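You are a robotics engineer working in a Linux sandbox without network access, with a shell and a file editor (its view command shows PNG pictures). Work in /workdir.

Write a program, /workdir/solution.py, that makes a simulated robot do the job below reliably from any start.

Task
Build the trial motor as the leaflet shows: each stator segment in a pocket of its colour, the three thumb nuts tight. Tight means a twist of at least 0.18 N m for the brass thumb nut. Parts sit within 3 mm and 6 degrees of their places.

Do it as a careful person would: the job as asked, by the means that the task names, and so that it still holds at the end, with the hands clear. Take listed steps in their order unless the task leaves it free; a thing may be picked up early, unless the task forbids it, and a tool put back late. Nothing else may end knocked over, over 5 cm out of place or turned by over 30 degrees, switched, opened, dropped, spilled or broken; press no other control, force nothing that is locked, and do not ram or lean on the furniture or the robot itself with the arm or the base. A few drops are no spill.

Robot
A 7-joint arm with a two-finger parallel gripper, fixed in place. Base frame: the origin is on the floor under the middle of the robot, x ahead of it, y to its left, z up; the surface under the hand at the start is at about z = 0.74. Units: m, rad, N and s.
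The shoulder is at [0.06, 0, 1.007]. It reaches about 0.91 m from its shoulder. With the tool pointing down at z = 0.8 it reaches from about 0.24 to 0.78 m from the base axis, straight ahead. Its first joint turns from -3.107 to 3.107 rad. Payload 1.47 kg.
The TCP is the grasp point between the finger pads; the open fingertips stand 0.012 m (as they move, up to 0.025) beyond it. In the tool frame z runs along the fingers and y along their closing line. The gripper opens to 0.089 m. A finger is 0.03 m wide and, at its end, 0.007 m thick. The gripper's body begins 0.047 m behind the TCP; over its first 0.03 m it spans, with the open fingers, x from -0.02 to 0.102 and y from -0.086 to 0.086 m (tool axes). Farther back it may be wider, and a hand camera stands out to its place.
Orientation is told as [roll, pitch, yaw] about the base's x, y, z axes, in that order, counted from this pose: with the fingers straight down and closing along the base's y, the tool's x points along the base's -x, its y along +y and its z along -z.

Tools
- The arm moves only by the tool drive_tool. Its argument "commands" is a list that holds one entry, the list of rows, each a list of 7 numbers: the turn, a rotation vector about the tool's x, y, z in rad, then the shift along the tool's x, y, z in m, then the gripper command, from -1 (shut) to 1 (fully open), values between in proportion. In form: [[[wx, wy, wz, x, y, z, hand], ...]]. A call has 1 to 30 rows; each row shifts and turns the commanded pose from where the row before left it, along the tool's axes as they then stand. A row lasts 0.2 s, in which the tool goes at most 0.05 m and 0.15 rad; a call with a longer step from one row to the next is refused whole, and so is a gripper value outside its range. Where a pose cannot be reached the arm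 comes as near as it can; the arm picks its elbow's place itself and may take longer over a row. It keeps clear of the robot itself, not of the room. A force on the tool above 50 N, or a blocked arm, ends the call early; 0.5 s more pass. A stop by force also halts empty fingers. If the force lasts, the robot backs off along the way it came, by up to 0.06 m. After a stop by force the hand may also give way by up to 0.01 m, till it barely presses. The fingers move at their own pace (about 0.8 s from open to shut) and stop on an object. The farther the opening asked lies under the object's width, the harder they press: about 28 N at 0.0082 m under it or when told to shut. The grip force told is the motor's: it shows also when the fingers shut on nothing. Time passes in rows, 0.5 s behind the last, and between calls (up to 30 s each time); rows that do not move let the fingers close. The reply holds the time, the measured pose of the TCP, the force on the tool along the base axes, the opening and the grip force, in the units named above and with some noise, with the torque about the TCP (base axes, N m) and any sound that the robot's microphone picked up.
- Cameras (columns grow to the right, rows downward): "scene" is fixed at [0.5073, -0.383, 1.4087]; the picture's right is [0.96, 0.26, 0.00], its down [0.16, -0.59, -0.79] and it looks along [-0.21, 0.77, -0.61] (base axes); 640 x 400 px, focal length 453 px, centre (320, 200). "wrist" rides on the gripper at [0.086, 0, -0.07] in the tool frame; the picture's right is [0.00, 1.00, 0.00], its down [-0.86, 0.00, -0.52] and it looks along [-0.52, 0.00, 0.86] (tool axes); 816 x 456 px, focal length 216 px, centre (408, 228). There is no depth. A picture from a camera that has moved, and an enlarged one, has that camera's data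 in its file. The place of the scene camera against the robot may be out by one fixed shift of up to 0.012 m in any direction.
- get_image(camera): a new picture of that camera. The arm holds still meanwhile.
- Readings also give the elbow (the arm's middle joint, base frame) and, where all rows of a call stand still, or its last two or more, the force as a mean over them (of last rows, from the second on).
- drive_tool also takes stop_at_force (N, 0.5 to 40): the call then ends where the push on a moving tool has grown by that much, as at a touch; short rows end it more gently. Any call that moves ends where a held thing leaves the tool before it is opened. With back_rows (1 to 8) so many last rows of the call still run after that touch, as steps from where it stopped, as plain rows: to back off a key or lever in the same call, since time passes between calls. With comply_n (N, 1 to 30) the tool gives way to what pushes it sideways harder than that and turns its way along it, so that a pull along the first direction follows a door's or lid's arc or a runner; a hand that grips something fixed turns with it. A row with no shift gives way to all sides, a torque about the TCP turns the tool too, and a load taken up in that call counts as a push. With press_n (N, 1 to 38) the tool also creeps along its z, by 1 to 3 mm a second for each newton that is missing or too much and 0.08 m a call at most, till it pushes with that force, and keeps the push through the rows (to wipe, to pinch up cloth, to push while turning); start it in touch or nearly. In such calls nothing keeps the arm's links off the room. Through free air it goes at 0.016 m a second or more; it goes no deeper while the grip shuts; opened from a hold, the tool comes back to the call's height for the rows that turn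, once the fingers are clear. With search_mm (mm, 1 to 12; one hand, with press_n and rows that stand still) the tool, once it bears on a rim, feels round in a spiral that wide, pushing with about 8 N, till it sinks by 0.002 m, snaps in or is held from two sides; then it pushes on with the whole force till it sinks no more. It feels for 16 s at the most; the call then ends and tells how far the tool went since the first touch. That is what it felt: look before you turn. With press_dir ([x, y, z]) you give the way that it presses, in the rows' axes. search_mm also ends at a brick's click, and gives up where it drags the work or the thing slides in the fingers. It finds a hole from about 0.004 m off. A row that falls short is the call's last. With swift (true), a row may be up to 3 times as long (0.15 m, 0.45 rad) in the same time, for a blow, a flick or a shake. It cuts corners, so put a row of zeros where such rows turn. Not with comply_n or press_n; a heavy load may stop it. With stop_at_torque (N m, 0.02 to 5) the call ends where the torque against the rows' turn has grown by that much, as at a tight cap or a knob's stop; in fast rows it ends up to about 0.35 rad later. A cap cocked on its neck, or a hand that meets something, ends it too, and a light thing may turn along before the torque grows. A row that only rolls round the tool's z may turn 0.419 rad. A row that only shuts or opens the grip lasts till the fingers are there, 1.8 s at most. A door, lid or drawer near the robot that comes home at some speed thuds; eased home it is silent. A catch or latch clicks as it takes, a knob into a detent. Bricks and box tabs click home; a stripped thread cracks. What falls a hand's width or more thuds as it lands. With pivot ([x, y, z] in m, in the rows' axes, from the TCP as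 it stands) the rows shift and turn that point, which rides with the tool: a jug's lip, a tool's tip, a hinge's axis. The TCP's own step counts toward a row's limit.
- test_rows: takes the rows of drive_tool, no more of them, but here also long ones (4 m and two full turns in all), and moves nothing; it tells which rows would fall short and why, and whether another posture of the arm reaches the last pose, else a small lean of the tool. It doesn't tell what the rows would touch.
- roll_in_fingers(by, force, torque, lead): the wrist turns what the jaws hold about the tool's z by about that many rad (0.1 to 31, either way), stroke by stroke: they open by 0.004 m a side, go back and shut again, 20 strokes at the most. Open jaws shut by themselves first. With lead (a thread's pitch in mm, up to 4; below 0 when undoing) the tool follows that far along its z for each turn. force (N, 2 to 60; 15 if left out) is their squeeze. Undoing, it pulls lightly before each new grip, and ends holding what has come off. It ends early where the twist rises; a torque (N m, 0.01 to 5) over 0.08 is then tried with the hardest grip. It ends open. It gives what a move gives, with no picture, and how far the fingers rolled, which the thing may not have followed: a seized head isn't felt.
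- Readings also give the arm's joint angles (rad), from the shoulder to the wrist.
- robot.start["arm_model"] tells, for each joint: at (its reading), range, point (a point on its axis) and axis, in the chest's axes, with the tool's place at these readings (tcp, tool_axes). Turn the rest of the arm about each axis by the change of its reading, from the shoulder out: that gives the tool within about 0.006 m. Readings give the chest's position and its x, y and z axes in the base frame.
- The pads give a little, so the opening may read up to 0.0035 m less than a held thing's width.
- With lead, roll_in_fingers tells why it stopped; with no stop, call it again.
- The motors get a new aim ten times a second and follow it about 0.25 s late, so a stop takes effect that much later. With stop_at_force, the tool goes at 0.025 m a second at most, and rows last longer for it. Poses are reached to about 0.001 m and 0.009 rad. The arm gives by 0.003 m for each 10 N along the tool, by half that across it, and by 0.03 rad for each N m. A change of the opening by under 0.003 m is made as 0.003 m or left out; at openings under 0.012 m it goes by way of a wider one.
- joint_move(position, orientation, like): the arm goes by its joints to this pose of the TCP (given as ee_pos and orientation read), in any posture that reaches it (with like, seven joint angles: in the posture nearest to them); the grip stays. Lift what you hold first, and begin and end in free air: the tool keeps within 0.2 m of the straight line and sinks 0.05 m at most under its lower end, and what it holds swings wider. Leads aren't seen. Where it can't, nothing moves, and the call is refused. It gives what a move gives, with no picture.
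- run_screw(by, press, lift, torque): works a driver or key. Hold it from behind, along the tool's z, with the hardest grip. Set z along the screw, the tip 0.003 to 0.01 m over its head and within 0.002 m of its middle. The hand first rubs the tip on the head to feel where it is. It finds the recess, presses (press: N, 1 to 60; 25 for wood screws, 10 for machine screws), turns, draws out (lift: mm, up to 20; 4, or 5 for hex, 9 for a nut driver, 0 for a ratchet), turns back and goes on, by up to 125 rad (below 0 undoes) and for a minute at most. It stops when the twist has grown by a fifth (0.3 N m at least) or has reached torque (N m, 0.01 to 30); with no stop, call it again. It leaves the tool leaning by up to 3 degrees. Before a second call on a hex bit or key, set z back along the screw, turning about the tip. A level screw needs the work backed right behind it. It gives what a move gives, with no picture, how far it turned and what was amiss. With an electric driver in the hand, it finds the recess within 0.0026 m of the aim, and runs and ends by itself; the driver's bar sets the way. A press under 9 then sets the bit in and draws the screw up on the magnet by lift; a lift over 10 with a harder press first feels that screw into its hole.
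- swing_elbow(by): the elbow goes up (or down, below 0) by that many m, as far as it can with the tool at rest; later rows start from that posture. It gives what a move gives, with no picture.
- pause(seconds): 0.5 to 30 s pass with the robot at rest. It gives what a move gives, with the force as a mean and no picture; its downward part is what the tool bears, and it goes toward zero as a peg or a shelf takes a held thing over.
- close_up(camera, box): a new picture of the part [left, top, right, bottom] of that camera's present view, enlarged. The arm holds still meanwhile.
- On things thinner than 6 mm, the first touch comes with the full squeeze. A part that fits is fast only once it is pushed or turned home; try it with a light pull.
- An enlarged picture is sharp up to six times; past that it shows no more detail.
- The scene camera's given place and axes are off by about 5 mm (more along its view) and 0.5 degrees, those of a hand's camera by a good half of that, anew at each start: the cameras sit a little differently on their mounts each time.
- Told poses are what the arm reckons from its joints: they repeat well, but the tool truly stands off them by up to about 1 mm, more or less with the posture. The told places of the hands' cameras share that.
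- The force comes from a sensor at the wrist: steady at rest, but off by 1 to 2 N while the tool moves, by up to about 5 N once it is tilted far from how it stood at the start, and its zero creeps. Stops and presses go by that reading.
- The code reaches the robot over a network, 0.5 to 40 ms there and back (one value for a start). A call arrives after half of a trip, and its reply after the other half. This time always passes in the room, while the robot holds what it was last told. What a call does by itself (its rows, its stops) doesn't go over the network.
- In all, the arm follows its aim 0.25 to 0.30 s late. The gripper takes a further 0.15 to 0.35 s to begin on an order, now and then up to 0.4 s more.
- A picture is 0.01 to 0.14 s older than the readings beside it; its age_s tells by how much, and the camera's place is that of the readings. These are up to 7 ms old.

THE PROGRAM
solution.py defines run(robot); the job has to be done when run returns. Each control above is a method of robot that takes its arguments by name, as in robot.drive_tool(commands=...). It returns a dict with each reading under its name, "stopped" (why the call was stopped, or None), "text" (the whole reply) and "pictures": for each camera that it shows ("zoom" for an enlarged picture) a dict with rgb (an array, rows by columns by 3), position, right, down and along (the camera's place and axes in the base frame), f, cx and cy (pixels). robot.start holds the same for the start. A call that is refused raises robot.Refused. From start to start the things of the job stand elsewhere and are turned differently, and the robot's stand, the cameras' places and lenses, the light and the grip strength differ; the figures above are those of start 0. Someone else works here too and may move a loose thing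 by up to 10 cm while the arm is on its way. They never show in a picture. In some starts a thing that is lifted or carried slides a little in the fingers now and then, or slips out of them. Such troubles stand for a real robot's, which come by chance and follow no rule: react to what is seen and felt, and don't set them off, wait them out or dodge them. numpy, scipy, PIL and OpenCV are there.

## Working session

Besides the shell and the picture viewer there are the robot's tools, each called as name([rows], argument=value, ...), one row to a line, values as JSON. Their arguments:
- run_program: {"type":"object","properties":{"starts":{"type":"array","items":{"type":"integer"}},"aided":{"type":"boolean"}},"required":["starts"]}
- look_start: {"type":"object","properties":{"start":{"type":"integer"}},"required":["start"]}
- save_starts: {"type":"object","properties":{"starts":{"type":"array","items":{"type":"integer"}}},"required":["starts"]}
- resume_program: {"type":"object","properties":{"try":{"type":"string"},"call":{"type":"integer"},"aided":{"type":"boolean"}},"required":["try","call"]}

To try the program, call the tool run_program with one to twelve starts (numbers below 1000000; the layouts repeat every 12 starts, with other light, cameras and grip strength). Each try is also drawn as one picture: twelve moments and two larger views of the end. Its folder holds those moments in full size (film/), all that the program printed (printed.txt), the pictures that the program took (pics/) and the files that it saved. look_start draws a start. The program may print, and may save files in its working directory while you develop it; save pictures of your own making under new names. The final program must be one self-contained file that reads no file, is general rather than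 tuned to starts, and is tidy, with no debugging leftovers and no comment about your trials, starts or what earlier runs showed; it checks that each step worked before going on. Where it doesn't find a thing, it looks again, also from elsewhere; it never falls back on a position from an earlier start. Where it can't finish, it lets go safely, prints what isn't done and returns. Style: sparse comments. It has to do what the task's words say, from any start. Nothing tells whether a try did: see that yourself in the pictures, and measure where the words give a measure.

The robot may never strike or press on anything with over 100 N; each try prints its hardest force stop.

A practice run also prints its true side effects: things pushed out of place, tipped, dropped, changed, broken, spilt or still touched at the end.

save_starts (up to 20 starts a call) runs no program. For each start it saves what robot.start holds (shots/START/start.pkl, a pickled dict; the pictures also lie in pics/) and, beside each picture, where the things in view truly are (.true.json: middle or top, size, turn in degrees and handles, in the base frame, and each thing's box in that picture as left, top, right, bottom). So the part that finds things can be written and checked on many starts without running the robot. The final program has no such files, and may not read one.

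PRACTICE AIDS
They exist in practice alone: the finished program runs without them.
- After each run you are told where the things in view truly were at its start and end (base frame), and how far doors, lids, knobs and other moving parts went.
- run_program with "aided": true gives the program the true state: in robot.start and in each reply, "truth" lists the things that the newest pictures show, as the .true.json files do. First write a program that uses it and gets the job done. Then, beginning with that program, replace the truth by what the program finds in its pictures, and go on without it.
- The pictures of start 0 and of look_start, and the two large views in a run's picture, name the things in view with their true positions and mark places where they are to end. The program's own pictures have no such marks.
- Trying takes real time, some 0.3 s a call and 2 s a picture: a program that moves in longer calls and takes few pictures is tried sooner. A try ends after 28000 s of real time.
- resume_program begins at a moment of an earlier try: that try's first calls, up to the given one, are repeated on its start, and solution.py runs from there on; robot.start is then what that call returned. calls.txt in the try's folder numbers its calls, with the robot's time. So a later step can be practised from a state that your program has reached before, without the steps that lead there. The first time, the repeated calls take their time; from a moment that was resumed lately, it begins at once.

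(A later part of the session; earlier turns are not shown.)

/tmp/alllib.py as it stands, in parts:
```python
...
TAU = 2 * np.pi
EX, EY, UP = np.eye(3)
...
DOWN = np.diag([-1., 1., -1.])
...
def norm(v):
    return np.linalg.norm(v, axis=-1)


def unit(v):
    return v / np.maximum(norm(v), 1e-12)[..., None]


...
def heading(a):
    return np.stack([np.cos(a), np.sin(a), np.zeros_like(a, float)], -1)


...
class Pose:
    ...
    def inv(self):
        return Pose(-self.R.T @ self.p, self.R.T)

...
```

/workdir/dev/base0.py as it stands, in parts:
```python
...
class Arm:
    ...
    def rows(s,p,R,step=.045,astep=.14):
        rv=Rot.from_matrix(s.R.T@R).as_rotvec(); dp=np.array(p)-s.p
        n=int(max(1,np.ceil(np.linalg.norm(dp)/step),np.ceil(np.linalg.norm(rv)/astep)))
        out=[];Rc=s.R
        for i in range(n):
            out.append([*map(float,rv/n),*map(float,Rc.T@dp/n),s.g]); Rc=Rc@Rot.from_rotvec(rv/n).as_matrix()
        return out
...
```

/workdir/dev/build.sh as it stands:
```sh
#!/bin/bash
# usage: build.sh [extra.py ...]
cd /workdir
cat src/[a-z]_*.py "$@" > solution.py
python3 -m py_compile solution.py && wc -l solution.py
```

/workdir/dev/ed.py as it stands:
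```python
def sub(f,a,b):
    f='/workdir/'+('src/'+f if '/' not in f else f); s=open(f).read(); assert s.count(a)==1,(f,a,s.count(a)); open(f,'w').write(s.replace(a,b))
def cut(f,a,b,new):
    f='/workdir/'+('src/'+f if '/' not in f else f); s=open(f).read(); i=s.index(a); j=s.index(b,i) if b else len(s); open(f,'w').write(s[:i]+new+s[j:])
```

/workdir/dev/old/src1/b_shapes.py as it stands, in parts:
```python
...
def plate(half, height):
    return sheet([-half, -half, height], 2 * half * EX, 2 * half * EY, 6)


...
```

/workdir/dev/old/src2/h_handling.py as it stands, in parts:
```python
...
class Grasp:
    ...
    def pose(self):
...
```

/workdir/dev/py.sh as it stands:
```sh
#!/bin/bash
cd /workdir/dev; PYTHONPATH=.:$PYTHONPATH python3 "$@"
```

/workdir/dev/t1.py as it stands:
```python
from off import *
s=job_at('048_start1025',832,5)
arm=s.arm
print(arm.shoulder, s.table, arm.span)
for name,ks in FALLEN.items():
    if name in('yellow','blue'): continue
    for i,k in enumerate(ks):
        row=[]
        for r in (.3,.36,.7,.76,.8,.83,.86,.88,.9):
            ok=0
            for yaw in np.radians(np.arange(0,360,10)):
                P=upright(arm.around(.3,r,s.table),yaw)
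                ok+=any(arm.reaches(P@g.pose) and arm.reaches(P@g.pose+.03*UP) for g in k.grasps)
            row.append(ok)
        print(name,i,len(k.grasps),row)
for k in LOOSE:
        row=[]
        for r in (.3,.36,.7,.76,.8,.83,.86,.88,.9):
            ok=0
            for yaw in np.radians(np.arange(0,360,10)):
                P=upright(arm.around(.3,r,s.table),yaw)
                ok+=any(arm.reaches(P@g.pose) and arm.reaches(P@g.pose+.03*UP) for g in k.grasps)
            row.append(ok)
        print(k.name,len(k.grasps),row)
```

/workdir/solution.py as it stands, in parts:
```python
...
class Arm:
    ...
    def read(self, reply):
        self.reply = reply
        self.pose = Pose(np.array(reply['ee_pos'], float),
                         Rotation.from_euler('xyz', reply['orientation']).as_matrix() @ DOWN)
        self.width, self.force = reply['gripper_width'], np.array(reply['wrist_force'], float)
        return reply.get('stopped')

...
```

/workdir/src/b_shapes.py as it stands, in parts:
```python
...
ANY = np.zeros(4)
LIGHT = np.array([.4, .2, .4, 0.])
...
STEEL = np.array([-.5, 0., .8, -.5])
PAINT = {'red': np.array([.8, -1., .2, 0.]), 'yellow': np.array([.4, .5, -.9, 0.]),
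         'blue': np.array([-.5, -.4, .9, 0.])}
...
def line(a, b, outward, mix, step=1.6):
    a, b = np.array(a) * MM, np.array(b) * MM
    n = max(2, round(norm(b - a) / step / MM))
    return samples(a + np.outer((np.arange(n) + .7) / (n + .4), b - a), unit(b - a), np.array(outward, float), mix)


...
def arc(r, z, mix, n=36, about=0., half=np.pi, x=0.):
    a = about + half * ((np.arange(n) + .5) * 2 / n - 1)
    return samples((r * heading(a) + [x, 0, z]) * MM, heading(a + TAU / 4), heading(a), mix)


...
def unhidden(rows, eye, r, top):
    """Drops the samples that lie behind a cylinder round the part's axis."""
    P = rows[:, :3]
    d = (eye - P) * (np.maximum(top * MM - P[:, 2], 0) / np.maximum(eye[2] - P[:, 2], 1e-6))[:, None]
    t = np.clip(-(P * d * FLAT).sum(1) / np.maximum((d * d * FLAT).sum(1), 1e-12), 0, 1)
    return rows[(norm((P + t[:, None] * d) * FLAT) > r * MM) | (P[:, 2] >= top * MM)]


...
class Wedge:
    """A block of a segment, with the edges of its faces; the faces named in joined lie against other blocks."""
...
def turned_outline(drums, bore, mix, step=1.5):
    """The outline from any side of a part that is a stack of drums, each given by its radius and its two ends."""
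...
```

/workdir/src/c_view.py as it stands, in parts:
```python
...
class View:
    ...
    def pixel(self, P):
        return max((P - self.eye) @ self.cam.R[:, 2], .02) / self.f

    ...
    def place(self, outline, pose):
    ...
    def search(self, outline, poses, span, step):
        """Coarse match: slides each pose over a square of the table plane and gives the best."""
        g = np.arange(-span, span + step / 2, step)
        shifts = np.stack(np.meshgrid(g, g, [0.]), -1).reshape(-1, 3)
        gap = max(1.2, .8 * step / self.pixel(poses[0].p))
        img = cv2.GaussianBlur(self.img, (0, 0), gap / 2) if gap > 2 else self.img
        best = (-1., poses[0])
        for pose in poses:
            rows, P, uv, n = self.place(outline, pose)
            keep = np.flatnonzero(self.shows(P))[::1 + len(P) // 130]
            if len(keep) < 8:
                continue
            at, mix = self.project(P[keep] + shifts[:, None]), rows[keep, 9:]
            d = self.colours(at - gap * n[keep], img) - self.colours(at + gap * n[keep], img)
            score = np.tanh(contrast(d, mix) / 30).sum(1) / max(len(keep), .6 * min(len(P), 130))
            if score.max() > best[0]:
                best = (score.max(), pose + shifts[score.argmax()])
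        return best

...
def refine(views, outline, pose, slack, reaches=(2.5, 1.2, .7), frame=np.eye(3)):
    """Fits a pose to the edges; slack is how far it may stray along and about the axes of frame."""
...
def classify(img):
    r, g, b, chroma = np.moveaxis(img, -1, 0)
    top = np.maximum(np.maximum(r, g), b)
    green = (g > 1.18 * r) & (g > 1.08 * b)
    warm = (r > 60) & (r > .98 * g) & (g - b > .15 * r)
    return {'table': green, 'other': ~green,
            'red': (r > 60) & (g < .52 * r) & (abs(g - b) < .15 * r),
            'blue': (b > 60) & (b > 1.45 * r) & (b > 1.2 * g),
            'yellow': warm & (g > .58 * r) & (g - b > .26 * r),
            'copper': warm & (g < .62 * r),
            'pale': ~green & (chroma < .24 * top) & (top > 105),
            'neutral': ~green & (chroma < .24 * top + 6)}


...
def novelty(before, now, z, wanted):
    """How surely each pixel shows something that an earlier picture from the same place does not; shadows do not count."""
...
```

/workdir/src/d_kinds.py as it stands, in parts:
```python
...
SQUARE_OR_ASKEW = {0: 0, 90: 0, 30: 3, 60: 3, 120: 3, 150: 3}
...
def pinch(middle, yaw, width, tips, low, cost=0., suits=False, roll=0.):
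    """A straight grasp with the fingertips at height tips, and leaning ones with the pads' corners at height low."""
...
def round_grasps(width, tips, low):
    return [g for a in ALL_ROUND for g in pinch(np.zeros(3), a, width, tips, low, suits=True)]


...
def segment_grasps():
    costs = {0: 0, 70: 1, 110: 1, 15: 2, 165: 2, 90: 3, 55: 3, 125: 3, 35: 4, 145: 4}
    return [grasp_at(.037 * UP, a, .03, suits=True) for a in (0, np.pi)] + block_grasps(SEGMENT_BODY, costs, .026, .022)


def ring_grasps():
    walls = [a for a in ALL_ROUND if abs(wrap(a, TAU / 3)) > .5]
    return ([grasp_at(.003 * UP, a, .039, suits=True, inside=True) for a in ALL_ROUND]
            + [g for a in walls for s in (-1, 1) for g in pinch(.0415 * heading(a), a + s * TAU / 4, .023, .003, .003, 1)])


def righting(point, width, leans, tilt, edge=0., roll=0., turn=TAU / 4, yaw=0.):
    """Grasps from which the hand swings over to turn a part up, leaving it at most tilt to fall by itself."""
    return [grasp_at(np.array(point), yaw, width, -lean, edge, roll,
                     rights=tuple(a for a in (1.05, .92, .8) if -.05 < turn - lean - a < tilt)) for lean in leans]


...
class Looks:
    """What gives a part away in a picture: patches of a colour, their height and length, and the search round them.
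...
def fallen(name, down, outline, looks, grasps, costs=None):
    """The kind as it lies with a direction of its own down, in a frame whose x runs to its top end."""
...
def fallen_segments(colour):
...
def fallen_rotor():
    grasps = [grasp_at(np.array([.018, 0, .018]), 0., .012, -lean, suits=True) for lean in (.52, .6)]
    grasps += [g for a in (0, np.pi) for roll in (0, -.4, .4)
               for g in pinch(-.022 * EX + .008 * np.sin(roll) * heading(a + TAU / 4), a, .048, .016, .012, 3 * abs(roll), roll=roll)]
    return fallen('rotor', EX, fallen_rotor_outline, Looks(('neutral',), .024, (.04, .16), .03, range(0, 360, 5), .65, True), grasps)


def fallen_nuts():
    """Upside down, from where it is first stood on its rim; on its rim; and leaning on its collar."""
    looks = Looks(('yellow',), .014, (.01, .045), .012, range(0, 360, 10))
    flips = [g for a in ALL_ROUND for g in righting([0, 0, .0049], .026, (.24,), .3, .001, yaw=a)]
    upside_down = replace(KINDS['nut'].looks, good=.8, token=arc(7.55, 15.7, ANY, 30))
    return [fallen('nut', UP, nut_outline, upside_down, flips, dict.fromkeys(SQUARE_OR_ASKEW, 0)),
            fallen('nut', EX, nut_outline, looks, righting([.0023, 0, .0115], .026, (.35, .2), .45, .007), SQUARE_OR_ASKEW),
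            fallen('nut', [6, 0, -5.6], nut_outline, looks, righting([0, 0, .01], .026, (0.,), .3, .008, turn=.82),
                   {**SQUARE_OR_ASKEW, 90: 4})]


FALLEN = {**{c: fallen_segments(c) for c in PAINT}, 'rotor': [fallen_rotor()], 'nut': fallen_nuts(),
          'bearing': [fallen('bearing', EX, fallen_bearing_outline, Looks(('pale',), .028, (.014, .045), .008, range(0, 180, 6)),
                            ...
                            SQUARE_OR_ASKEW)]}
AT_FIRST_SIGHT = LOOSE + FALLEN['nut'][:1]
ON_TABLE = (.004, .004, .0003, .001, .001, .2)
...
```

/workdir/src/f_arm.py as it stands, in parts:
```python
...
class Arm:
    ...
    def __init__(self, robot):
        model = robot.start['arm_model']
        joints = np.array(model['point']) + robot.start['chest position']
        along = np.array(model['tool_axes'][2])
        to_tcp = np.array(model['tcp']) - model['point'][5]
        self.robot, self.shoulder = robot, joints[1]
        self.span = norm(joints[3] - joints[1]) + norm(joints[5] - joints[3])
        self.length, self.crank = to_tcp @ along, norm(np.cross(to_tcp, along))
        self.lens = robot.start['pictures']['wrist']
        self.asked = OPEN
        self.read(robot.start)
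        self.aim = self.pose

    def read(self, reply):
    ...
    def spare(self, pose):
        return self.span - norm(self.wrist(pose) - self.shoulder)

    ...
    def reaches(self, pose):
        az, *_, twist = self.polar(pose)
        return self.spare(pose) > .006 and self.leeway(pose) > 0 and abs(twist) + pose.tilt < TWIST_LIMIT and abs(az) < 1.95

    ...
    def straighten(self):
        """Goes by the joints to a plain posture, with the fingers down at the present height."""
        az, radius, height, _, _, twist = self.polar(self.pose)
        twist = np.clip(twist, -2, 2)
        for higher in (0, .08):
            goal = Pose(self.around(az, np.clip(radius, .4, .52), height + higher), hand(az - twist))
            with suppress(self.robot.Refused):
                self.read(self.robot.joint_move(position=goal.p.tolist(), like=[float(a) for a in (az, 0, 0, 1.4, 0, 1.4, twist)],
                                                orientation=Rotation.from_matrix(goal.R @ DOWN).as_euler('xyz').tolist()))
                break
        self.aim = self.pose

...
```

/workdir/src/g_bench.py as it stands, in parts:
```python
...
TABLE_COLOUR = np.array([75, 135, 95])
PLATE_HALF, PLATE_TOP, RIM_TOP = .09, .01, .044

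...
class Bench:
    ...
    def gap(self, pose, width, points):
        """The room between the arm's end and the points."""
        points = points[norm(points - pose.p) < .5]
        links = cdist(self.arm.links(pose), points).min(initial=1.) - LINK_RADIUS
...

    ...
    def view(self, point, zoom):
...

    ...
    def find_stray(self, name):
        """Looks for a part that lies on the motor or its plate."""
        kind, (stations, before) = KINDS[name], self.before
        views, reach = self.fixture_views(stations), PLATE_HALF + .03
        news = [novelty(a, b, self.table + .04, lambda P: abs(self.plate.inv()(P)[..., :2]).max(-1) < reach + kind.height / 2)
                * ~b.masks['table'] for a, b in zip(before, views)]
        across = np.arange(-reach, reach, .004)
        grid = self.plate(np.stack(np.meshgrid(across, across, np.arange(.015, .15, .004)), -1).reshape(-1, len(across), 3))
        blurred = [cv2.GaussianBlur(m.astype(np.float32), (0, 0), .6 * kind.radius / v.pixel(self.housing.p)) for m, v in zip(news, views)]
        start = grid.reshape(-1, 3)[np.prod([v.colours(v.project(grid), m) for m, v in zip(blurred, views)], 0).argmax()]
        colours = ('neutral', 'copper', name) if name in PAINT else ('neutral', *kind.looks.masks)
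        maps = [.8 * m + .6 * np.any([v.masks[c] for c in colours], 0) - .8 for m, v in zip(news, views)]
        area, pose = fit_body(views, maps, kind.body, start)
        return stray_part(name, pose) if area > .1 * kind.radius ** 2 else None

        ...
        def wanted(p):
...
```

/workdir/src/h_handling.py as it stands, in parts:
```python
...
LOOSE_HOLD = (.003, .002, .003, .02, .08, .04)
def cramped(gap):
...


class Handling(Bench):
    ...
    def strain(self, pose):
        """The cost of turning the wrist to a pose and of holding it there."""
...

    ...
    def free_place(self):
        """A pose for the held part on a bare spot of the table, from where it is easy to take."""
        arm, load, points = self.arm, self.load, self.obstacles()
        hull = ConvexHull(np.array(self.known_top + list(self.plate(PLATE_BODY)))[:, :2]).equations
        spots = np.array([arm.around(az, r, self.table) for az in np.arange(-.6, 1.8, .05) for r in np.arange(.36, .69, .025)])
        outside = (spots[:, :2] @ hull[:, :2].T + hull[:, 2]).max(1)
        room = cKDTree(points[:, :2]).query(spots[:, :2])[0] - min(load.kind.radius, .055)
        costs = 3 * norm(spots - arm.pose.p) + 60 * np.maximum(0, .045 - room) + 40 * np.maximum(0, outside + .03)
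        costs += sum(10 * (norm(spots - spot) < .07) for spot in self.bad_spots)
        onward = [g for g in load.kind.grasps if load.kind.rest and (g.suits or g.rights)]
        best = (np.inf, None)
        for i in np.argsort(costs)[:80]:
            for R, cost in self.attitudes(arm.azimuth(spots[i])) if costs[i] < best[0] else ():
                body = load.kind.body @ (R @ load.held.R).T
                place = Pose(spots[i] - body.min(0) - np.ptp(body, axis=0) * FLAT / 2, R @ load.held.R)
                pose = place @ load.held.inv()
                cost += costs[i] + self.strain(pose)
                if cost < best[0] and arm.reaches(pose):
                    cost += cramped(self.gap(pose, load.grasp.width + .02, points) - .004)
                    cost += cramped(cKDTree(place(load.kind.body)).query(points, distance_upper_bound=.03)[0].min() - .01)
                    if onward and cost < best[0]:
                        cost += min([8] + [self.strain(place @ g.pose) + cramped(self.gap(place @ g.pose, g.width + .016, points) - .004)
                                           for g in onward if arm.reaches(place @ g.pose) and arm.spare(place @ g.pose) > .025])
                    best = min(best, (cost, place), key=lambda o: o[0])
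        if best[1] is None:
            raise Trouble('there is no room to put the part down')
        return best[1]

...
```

```bash
cd /workdir; cat > dev/e1.py <<'E'
from ed import *
sub('c_view.py',"{'table': green, 'other': ~green,","{'table': green,")
sub('c_view.py',"rows, P, uv, n = self.place(outline, pose)\n            keep","rows, P, _, n = self.place(outline, pose)\n            keep")
sub('g_bench.py',"PLATE_HALF, PLATE_TOP, RIM_TOP = .09, .01, .044","PLATE_HALF, RIM_TOP = .09, .044")
s=open('/workdir/src/e_calib.py').read(); open('/workdir/src/e_calib.py','w').write("\n\n# ---------------------------------------------------------------- the housing, the camera's mount and the leaflet\n\n"+s)
E
dev/py.sh e1.py; dev/build.sh; grep -n -B3 -A2 "^# ----" solution.py | cut -c1-110 | head -90; awk 'length>=130{print NR": "length}' solution.py; grep -n "other'" dev/log.py; cat dev/log.py | head -80
```

```text
1927 solution.py
89-ORIGIN = upright([0, 0, 0])
90-
91-
92:# ---------------------------------------------------------------- outlines of the parts
93-# An outline has a row for each edge sample: point, tangent, outward direction, and the mix of
94-# (red, green, blue, chroma) that is higher inside than outside; all zero takes either sense.
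--
358-                            for x in (-LEAFLET_WIDTH / 2 / MM, LEAFLET_WIDTH / 2 / MM)])
359-
360-
361:# ---------------------------------------------------------------- the room that things take, as surface p
362-
363-def drum(r, z0, z1, x=0., hollow=0.):
--
387-LEAFLET_BODY = sheet(-LEAFLET_WIDTH / 2 / MM * EX, LEAFLET_WIDTH / MM * EX, LEAFLET_RISE / MM, 9)
388-
389-
390:# ---------------------------------------------------------------- pictures
391-
392-class View:
--
597-        turns, places = Rotation.from_rotvec(.35 * steps[0]) * turns[best], places[best] + .005 * steps[1]
598-    R = turns[0].as_matrix()
599-    return score.max() * .004 ** 2 / len(views), Pose(places[0] - R @ middle, R)
600:# ---------------------------------------------------------------- the hand and its grasps
601-
602-OPEN = .089
--
689-                     rights=tuple(a for a in (1.05, .92, .8) if -.05 < turn - lean - a < tilt)) for lean i
690-
691-
692:# ---------------------------------------------------------------- the sorts of parts
693-
694-@dataclass
--
860-
861-
862-
863:# ---------------------------------------------------------------- the housing, the camera's mount and the
864-
865-def match_housing(view, p, turns, span):
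--
913-    return refine(views, lambda eye: LEAFLET_EDGE, best[1], (.02, .02, 1e-5, .05, 1e-5, .1), (20, 10, 5, 3
914-
915-
916:# ---------------------------------------------------------------- the arm
917-
918-CAMERA_AXES = np.array([[0, 1, 0], [-.856, 0, -.517], [-.517, 0, .856]]).T
--
1102-        return self.robot.close_up(camera='wrist', box=box)['pictures']['zoom']
1103-
1104-
1105:# ---------------------------------------------------------------- the bench
1106-
1107-SURVEY_BOX = [190, 16, 626, 260]
--
1415-    return norm((large.points - small.pose.p)[:, :2]).min() < max(.004, .6 * min(small.kind.radius, .02))
1416-
1417-
1418:# ---------------------------------------------------------------- taking and putting down
1419-
1420-FIRM_HOLD = (.002, .0006, .0003, .003, .004, .02)
--
1666-        return score > .45
1667-
1668-
1669:# ---------------------------------------------------------------- the job
1670-
1671-NUT_TORQUE = .28
192: 130
482: 139
729: 133
730: 131
735: 132
765: 134
766: 133
786: 132
826: 132
855: 131
1088: 130
1345: 139
1552: 137
1613: 137


# ---- dev logging
import time as _time
np.set_printoptions(suppress=True,precision=1,linewidth=200)
_NAMES={'bearing':'bearing','red':'red st','yellow':'yellow st','blue':'blue st','rotor':'magnet','ring':'terminal','spacer':'spacer','shield':'shield','nut':'nut'}
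_LOG=open('log.txt','w'); _TR=open('trace.txt','w')
def _p(*a): print(*a,file=_LOG,flush=True)
class _R:
    def __init__(s,r): s.r=r; s.start=r.start; s.Refused=r.Refused; s.n=0; s.truth=[]; s.t=0
    def __getattr__(s,k):
        f=getattr(s.r,k)
        def g(**a):
            d=f(**a); s.n+=1; s.t=d.get('t',s.t)
            if k=='close_up': s.truth=d.get('truth',[])
            st=d.get('stopped')
            if k!='close_up' and 'ee_pos' in d: print('#%d %.1f %s'%(s.n,s.t,k[:5]),len(a.get('commands',[[]])[0]),np.array(d['ee_pos'])*1e3,np.degrees(d['orientation']),'F',np.array(d['wrist_force']),'T',np.array(d['ft_torque'])*100,'w%.1f g%.0f'%(d['gripper_width']*1e3,d['gripper_force']),'q',' '.join('%.2f'%x for x in d['joint angles']),(st or '')[:200],file=_TR,flush=True)
            if st and 'changed by as much' not in st: _p('   !! #%d'%s.n,k,st[:110])
            for l in d['text'].split('\n'):
                if any(w in l.lower() for w in ('sound','heard','short','thud','click','crack')): _p('   ~~ #%d'%s.n,l[:150])
            if k=='joint_move': _p('   joint_move #%d'%s.n,np.round(d['joint angles'],1))
            if k=='roll_in_fingers': _p('   roll',d.get('fingers rolled'),d.get('strokes'),np.array(d['ee_pos'])*1e3)
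            return d
        return g
def _true(job,name,p):
    c=[t for t in job.robot.truth if _NAMES.get(name.split()[-1],'?') in t['name']]
    if not c: return ''
    t=min(c,key=lambda t:norm(np.array(t['centre'])-p)); e=(np.array(t['centre'])-p)*1e3
    return 'true-est %s yaw %s tilt %s'%(e,t['yaw'],t['tilt']) if norm(e)<60 else ''
def _mid(kind,pose): return pose((kind.body.min(0)+kind.body.max(0))/2)
def _wrap(cls,name,after):
    f=getattr(cls,name)
    def g(s,*a,**k):
        t=_time.process_time(); before=s.load.held if s.load else None
        try: r=f(s,*a,**k)
        except Trouble as e: _p('#%d t%.0f %s RAISES %s'%(s.robot.n,s.robot.t,name,e),s.arm.pose.p*1e3,'w%.1f'%(s.arm.width*1e3)); raise
        m=after(s,r,before,*a)
        if m is not None: _p('#%d t%.0f %s'%(s.robot.n,s.robot.t,name),m)
        return r
    setattr(cls,name,g)
def _ix(p): return FALLEN[p.kind.name].index(p.kind) if p.kind in FALLEN.get(p.kind.name,()) else -1
def _pl(s,p): return '%s%d(%d,%d)'%(p.kind.name[:3]+('/%d/'%_ix(p) if p.kind.rest else ''),p.score*100,p.pose.p[0]*1e3,p.pose.p[1]*1e3)
def _q(s): return np.round(s.arm.reply['joint angles'],1)[[2,4,6]]
_wrap(Bench,'measure_housing',lambda s,r,b:'mount %s H %s %.1f studs %.1f plate %.1f %s CAL=%s'%(s.mount*1e3,s.housing.p*1e3,np.degrees(s.housing.yaw),np.degrees(s.studs.yaw),np.degrees(s.plate.yaw),''.join(c[0] for c in s.colours),np.round(np.r_[s.mount,s.housing.p,s.housing.yaw,s.gain],5).tolist()))
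_wrap(Bench,'touch',lambda s,r,b,p,a:'%.1f expected %.1f'%(r*1e3,p[2]*1e3))
_wrap(Bench,'take_stock',lambda s,r,b,v:'%d '%len(s.loose)+' '.join(_pl(s,p) for p in s.loose+s.stands)+(' leaflet %s'%(s.leaflet.p*1e3) if s.leaflet else ' NO LEAFLET'))
_wrap(Bench,'notice',lambda s,r,b,*a:' '.join(_pl(s,p) for p in r)+' | %d'%len(s.loose))
_wrap(Handling,'approach',lambda s,r,b,*a:'%s lean %.2f tw %.1f cost %.1f open %.0f suits %d rights %s %s'%(_pl(s,r[0]),(r[0].pose@r[1].pose).tilt,s.arm.polar(r[0].pose@r[1].pose)[5],r[1].cost,r[1].opening*1e3,r[1].suits,r[1].rights,_true(s,r[0].kind.name,_mid(r[0].kind,r[0].pose))))
_wrap(Handling,'take',lambda s,r,b,*a:'w%.1f F%s q%s'%(s.arm.width*1e3,s.arm.force,_q(s)))
_wrap(Handling,'put_down',lambda s,r,b:_pl(s,s.loose[-1])+' q%s'%_q(s))
_SC=[]
_refine=refine
def refine(*a,**k):
    r=_refine(*a,**k); _SC.append(r[0]); return r
def _sc(n=2):
    r=' '.join('%.2f'%x for x in _SC[-n:]); return r
def _clr(cls,name):
    f=getattr(cls,name)
    def g(*a): _SC.clear(); return f(*a)
    setattr(cls,name,g)
_clr(Handling,'measure_load'); _clr(Job,'inspect')
_wrap(Handling,'measure_load',lambda s,r,b,m:'%s %s d%s r%s w%.1f %s'%('' if r else 'UNSEEN','%.2f>%.2f'%(_SC[0],max(_SC)),(s.load.held.p-b.p)*1e3,np.degrees(rotvec(s.load.held.R@b.R.T)),s.arm.width*1e3,_true(s,s.load.kind.name,_mid(s.load.kind,s.arm.pose@s.load.held))))
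_wrap(Job,'foot',lambda s,r,b:'%.1f F%s'%(r*1e3,s.arm.force))
_wrap(Job,'push',lambda s,r,b,g,l:'left %.1f w%.1f'%((s.arm.pose.p[2]-g[2])*1e3,s.arm.width*1e3))
_wrap(Job,'press',lambda s,r,b,*a:'proud %.1f'%(r*1e3))
_wrap(Job,'turn',lambda s,r,b,*a:'%.1f'%r)
_wrap(Job,'inspect',lambda s,r,b,f,seat:'%s %.2f high %s %s'%(f.kind,max(_SC),r and '%.1f'%(r*1e3),_true(s,f.kind,_mid(KINDS[f.kind],seat))))
_fb=fit_body
def fit_body(v,m,b,st):
    r=_fb(v,m,b,st); _p('   fit area %.0f start %s tilt %.0f'%(r[0]*1e6,st*1e3,np.degrees(np.arccos(r[1].R[2,2])))); return r
_wrap(Bench,'find_stray',lambda s,r,b,n:'none' if r is None else '%s size %s %s'%(r.pose.p*1e3,np.ptp(r.kind.body,axis=0)*1e3,_true(s,n,_mid(r.kind,r.pose))))
import json as _json
def _P(p): return None if p is None else np.r_[p.p,rotvec(p.R)].round(6).tolist()
def _U(v): return None if v is None else Pose(np.array(v[:3]),rot(v[3:]))
def _dump(s):
    L=lambda ps:[(p.kind.name,_ix(p),_P(p.pose)) for p in ps]
    d=dict(mount=s.mount.tolist(),gain=np.array(s.gain).tolist(),table=float(s.table),poses=[_P(x) for x in (s.housing,s.plate,s.studs,s.leaflet)],pockets=[_P(x) for x in s.pockets],colours=s.colours,loose=L(s.loose),stands=L(s.stands),built=L(s.built),top=np.round(s.known_top,3).tolist(),lie=list(s.may_lie),asked=float(s.arm.asked))
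    open('states.txt','a').write('%d %s\n'%(s.robot.n,_json.dumps(d)))
def _restore(s):
    d=STATE; L=lambda ps:[Part(KINDS[n] if i<0 else FALLEN[n][i],_U(v)) for n,i,v in ps]
```

```bash
cd /workdir; python3 - <<'E'
import glob
for f in sorted(glob.glob('src/*.py')):
    s=open(f).read().strip('\n')+'\n'
    if not f.endswith('z_job.py'): s+='\n\n'
    open(f,'w').write(s)
E
dev/build.sh; awk 'length>=126{print NR": "$0}' solution.py
```

```text
1927 solution.py
192:                     rows.append(line(corners[a], corners[b], unit(np.cross(corners[b] - corners[a], self.normals[i])), mix, step))
210:               Wedge((5.2, 6.7), (0, 36), mix, ['top', 'out'], step=4), Wedge((-12, -10.5), (0, 36), mix, ['top', 'in'], step=4),
234:         return np.vstack([unhidden(arc(22.32, 50, np.array([-.7, 2., -1.3, 0.]), 140), eye, 6.5, 118), arc(6, 117, STEEL, 16)])
482:         inside, outside = (self.colours(uv + s * step, self.masks[m].astype(np.float32))[:, 0] for s, m in ((-1, 'neutral'), (1, 'table')))
727:     Kind('ring', 1, ring_outline, RING_BODY, Looks(('copper',), .012, (.06, .11), .004, range(0, 120, 3), .5), ring_grasps()),
731:     Kind('rotor', 1, rotor_outline, ROTOR_BODY, Looks(('yellow',), .05, (.034, .07), .01, good=.55), round_grasps(.012, .085, .078)),
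732:     *[Kind(c, 3, segment_outline(c), SEGMENT_BODY, Looks((c,), .044, (.024, .075), .018, range(0, 360, 10), .55), segment_grasps())
737:     Kind('spacer', 3, spacer_outline, drum(7.5, 0, 16), Looks(('pale',), .012, (.011, .04), .006), round_grasps(.015, .008, .003))]}
760:     cases += [([.94 * s, -.342, 0], righting([.01, -.0022 * s, .0122], .03, (.25, .45), .33, -.015, .349 * s)) for s in (-1, 1)]
767:                for g in pinch(-.022 * EX + .008 * np.sin(roll) * heading(a + TAU / 4), a, .048, .016, .012, 3 * abs(roll), roll=roll)]
768:     return fallen('rotor', EX, fallen_rotor_outline, Looks(('neutral',), .024, (.04, .16), .03, range(0, 360, 5), .65, True), grasps)
783:           'bearing': [fallen('bearing', EX, fallen_bearing_outline, Looks(('pale',), .028, (.014, .045), .008, range(0, 180, 6)),
788:                             [g for s in (-1, 1) for g in righting([-.003 * s, 0, .0025], .015, (0.,), .55, .015, yaw=np.arccos(s))],
828:                     costs[degrees] = 300 * cdist(*sides).min() + 1000 * (np.ptp(across[lower]) - np.ptp(across[held])) + .03 / depth
857:                 if looks.lengths[0] < length < looks.lengths[1] and wanted(p) and all(norm(p - t) > looks.span / 2 for t in tried):
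1088:                 self.read(self.robot.joint_move(position=goal.p.tolist(), like=[float(a) for a in (az, 0, 0, 1.4, 0, 1.4, twist)],
1341:         news = [novelty(a, b, self.table + .04, lambda P: abs(self.plate.inv()(P)[..., :2]).max(-1) < reach + kind.height / 2)
1345:         blurred = [cv2.GaussianBlur(m.astype(np.float32), (0, 0), .6 * kind.radius / v.pixel(self.housing.p)) for m, v in zip(news, views)]
1552:         if not grasp.inside and not max(.005, grasp.width - .006 - 2 * grasp.doubt) < arm.width < grasp.width + .004 + .001 * grasp.cost:
1596:         spots = np.array([arm.around(az, r, self.table) for az in np.arange(-.6, 1.8, .05) for r in np.arange(.36, .69, .025)])
1613:                         cost += min([8] + [self.strain(place @ g.pose) + cramped(self.gap(place @ g.pose, g.width + .016, points) - .004)
1614:                                            for g in onward if arm.reaches(place @ g.pose) and arm.spare(place @ g.pose) > .025])
1658:             slid = refine([view], outline, view.search(outline, poses, .009, .0015)[1], LOOSE_HOLD, (2, 1.2, .7, .7), arm.pose.R)
1796:         """Presses on the part with the fingertips, harder and from another side each time, and feels how high it then stands."""
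```

```bash
cd /workdir; cat > dev/e1.py <<'E'
from ed import *
f='b_shapes.py'
sub(f,"                    rows.append(line(corners[a], corners[b], unit(np.cross(corners[b] - corners[a], self.normals[i])), mix, step))\n",
"                    outward = unit(np.cross(corners[b] - corners[a], self.normals[i]))\n                    rows.append(line(corners[a], corners[b], outward, mix, step))\n")
sub(f,"""              Wedge((5.2, 6.7), (0, 36), mix, ['top', 'out'], step=4), Wedge((-12, -10.5), (0, 36), mix, ['top', 'in'], step=4),
              Wedge((6.7, 15), (0, 36), ANY, ['top', 'in'], step=3), Wedge((-15, -12), (0, 36), ANY, ['top', 'out'], step=3)]""",
"""              Wedge((5.2, 6.7), (0, 36), mix, ['top', 'out'], step=4),
              Wedge((-12, -10.5), (0, 36), mix, ['top', 'in'], step=4),
              Wedge((6.7, 15), (0, 36), ANY, ['top', 'in'], step=3),
              Wedge((-15, -12), (0, 36), ANY, ['top', 'out'], step=3)]""")
sub(f,"        return np.vstack([unhidden(arc(22.32, 50, np.array([-.7, 2., -1.3, 0.]), 140), eye, 6.5, 118), arc(6, 117, STEEL, 16)])",
"        disc = unhidden(arc(22.32, 50, np.array([-.7, 2., -1.3, 0.]), 140), eye, 6.5, 118)\n        return np.vstack([disc, arc(6, 117, STEEL, 16)])")
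f='c_view.py'
sub(f,".astype(np.float32))[:, 0] for s, m in ((-1, 'neutral'), (1, 'table')))",".astype(np.float32))[:, 0]\n                           for s, m in ((-1, 'neutral'), (1, 'table')))")
f='d_kinds.py'
sub(f,"range(0, 120, 3), .5), ring_grasps()),","range(0, 120, 3), .5),\n         ring_grasps()),")
sub(f,".01, good=.55), round_grasps(.012, .085, .078)),",".01, good=.55),\n         round_grasps(.012, .085, .078)),")
sub(f,"range(0, 360, 10), .55), segment_grasps())\n      for c in PAINT],","range(0, 360, 10), .55),\n           segment_grasps()) for c in PAINT],")
sub(f,"(.011, .04), .006), round_grasps(.015, .008, .003))]}","(.011, .04), .006),\n         round_grasps(.015, .008, .003))]}")
sub(f,".33, -.015, .349 * s)) for s in (-1, 1)]",".33, -.015, .349 * s))\n              for s in (-1, 1)]")
cut(f,"    grasps += [g for a in (0, np.pi) for roll in (0, -.4, .4)","def fallen_nuts",'''    for a in (0, np.pi):
        for roll in (0, -.4, .4):
            middle = -.022 * EX + .008 * np.sin(roll) * heading(a + TAU / 4)
            grasps += pinch(middle, a, .048, .016, .012, 3 * abs(roll), roll=roll)
    looks = Looks(('neutral',), .024, (.04, .16), .03, range(0, 360, 5), .65, True)
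    return fallen('rotor', EX, fallen_rotor_outline, looks, grasps)


''')
cut(f,"FALLEN = {","AT_FIRST_SIGHT",'''def fallen_bearing():
    grasps = [g for a in (0, np.pi) for g in righting([0, 0, .0125], .032, (.4, .25), .4, .007, yaw=a)]
    looks = Looks(('pale',), .028, (.014, .045), .008, range(0, 180, 6))
    return fallen('bearing', EX, fallen_bearing_outline, looks, grasps, SQUARE_OR_ASKEW)


def fallen_spacer():
    grasps = [g for s in (-1, 1) for g in righting([-.003 * s, 0, .0025], .015, (0.,), .55, .015, yaw=np.arccos(s))]
    looks = Looks(('pale',), .008, (.014, .04), .006, range(0, 180, 10))
    return fallen('spacer', EX, turned_outline([(7.5, 0, 16)], 3.6, LIGHT, 1.3), looks, grasps, SQUARE_OR_ASKEW)


FALLEN = {**{c: fallen_segments(c) for c in PAINT}, 'rotor': [fallen_rotor()], 'nut': fallen_nuts(),
          'bearing': [fallen_bearing()], 'spacer': [fallen_spacer()]}
''')
sub(f,"                    costs[degrees] = 300 * cdist(*sides).min() + 1000 * (np.ptp(across[lower]) - np.ptp(across[held])) + .03 / depth",
"                    flare = np.ptp(across[lower]) - np.ptp(across[held])\n                    costs[degrees] = 300 * cdist(*sides).min() + 1000 * flare + .03 / depth")
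sub(f,"                if looks.lengths[0] < length < looks.lengths[1] and wanted(p) and all(norm(p - t) > looks.span / 2 for t in tried):",
"                fits = looks.lengths[0] < length < looks.lengths[1]\n                if fits and wanted(p) and all(norm(p - t) > looks.span / 2 for t in tried):")
f='f_arm.py'
cut(f,"            with suppress(self.robot.Refused):","                break\n        self.aim = self.pose",'''            orientation = Rotation.from_matrix(goal.R @ DOWN).as_euler('xyz').tolist()
            plain = [float(a) for a in (az, 0, 0, 1.4, 0, 1.4, twist)]
            with suppress(self.robot.Refused):
                self.read(self.robot.joint_move(position=goal.p.tolist(), orientation=orientation, like=plain))
''')
f='g_bench.py'
cut(f,"        news = [novelty(","        across = np.arange(-reach",'''
        def over_plate(P):
            return abs(self.plate.inv()(P)[..., :2]).max(-1) < reach + kind.height / 2
        news = [novelty(a, b, self.table + .04, over_plate) * ~b.masks['table'] for a, b in zip(before, views)]
''')
sub(f,"v.pixel(self.housing.p)) for m, v in zip(news, views)]","v.pixel(self.housing.p))\n                   for m, v in zip(news, views)]")
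f='h_handling.py'
sub(f,"        if not grasp.inside and not max(.005, grasp.width - .006 - 2 * grasp.doubt) < arm.width < grasp.width + .004 + .001 * grasp.cost:",
"        least, most = max(.005, grasp.width - .006 - 2 * grasp.doubt), grasp.width + .004 + .001 * grasp.cost\n        if not grasp.inside and not least < arm.width < most:")
sub(f,"for az in np.arange(-.6, 1.8, .05) for r in np.arange(.36, .69, .025)])","for az in np.arange(-.6, 1.8, .05)\n                          for r in np.arange(.36, .69, .025)])")
cut(f,"                        cost += min([8] + [self.strain(place","                    best = min(best, (cost, place)",'''                        cost += min([8] + [self.strain(p) + cramped(self.gap(p, g.width + .016, points) - .004)
                                           for g in onward for p in [place @ g.pose] if arm.reaches(p) and arm.spare(p) > .025])
''')
sub(f,"            slid = refine([view], outline, view.search(outline, poses, .009, .0015)[1], LOOSE_HOLD, (2, 1.2, .7, .7), arm.pose.R)",
"            rough = view.search(outline, poses, .009, .0015)[1]\n            slid = refine([view], outline, rough, LOOSE_HOLD, (2, 1.2, .7, .7), arm.pose.R)")
sub('z_job.py','"""Presses on the part with the fingertips, harder and from another side each time, and feels how high it then stands."""','"""Presses on the part, harder and from another side each time, and feels how high it then stands."""')
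E
dev/py.sh e1.py; dev/build.sh dev/log.py; dev/py.sh t1.py | head -12; sed -n '/def straighten/,/def grip/p' src/f_arm.py; sed -n '/def find_stray/,/def on_fixture/p' src/g_bench.py
```

```text
2053 solution.py
[0.06 0.   1.01] 0.7397863448235974 0.6488493640985225
red 0 75 [36, 36, 36, 36, 36, 36, 36, 29, 0]
red 1 73 [36, 36, 36, 36, 36, 36, 36, 31, 0]
red 2 74 [36, 36, 36, 36, 36, 36, 36, 30, 0]
red 3 74 [36, 36, 36, 36, 36, 36, 36, 25, 0]
red 4 74 [36, 36, 36, 36, 36, 36, 36, 25, 0]
rotor 0 38 [36, 36, 36, 36, 36, 27, 19, 9, 6]
nut 0 96 [36, 36, 36, 36, 36, 36, 36, 36, 0]
nut 1 74 [36, 36, 36, 36, 36, 36, 36, 36, 0]
nut 2 73 [36, 36, 36, 36, 36, 36, 36, 36, 0]
bearing 0 76 [36, 36, 36, 36, 36, 36, 36, 32, 0]
spacer 0 74 [36, 36, 36, 36, 36, 36, 36, 36, 0]
    def straighten(self):
        """Goes by the joints to a plain posture, with the fingers down at the present height."""
        az, radius, height, _, _, twist = self.polar(self.pose)
        twist = np.clip(twist, -2, 2)
        for higher in (0, .08):
            goal = Pose(self.around(az, np.clip(radius, .4, .52), height + higher), hand(az - twist))
            orientation = Rotation.from_matrix(goal.R @ DOWN).as_euler('xyz').tolist()
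            plain = [float(a) for a in (az, 0, 0, 1.4, 0, 1.4, twist)]
            with suppress(self.robot.Refused):
                self.read(self.robot.joint_move(position=goal.p.tolist(), orientation=orientation, like=plain))
                break
        self.aim = self.pose

    def grip(self, width):
    def find_stray(self, name):
        """Looks for a part that lies on the motor or its plate."""
        kind, (stations, before) = KINDS[name], self.before
        views, reach = self.fixture_views(stations), PLATE_HALF + .03

        def over_plate(P):
            return abs(self.plate.inv()(P)[..., :2]).max(-1) < reach + kind.height / 2
        news = [novelty(a, b, self.table + .04, over_plate) * ~b.masks['table'] for a, b in zip(before, views)]
        across = np.arange(-reach, reach, .004)
        grid = self.plate(np.stack(np.meshgrid(across, across, np.arange(.015, .15, .004)), -1).reshape(-1, len(across), 3))
        blurred = [cv2.GaussianBlur(m.astype(np.float32), (0, 0), .6 * kind.radius / v.pixel(self.housing.p))
                   for m, v in zip(news, views)]
        start = grid.reshape(-1, 3)[np.prod([v.colours(v.project(grid), m) for m, v in zip(blurred, views)], 0).argmax()]
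        colours = ('neutral', 'copper', name) if name in PAINT else ('neutral', *kind.looks.masks)
        maps = [.8 * m + .6 * np.any([v.masks[c] for c in colours], 0) - .8 for m, v in zip(news, views)]
        area, pose = fit_body(views, maps, kind.body, start)
        return stray_part(name, pose) if area > .1 * kind.radius ** 2 else None

    def on_fixture(self, p):
```

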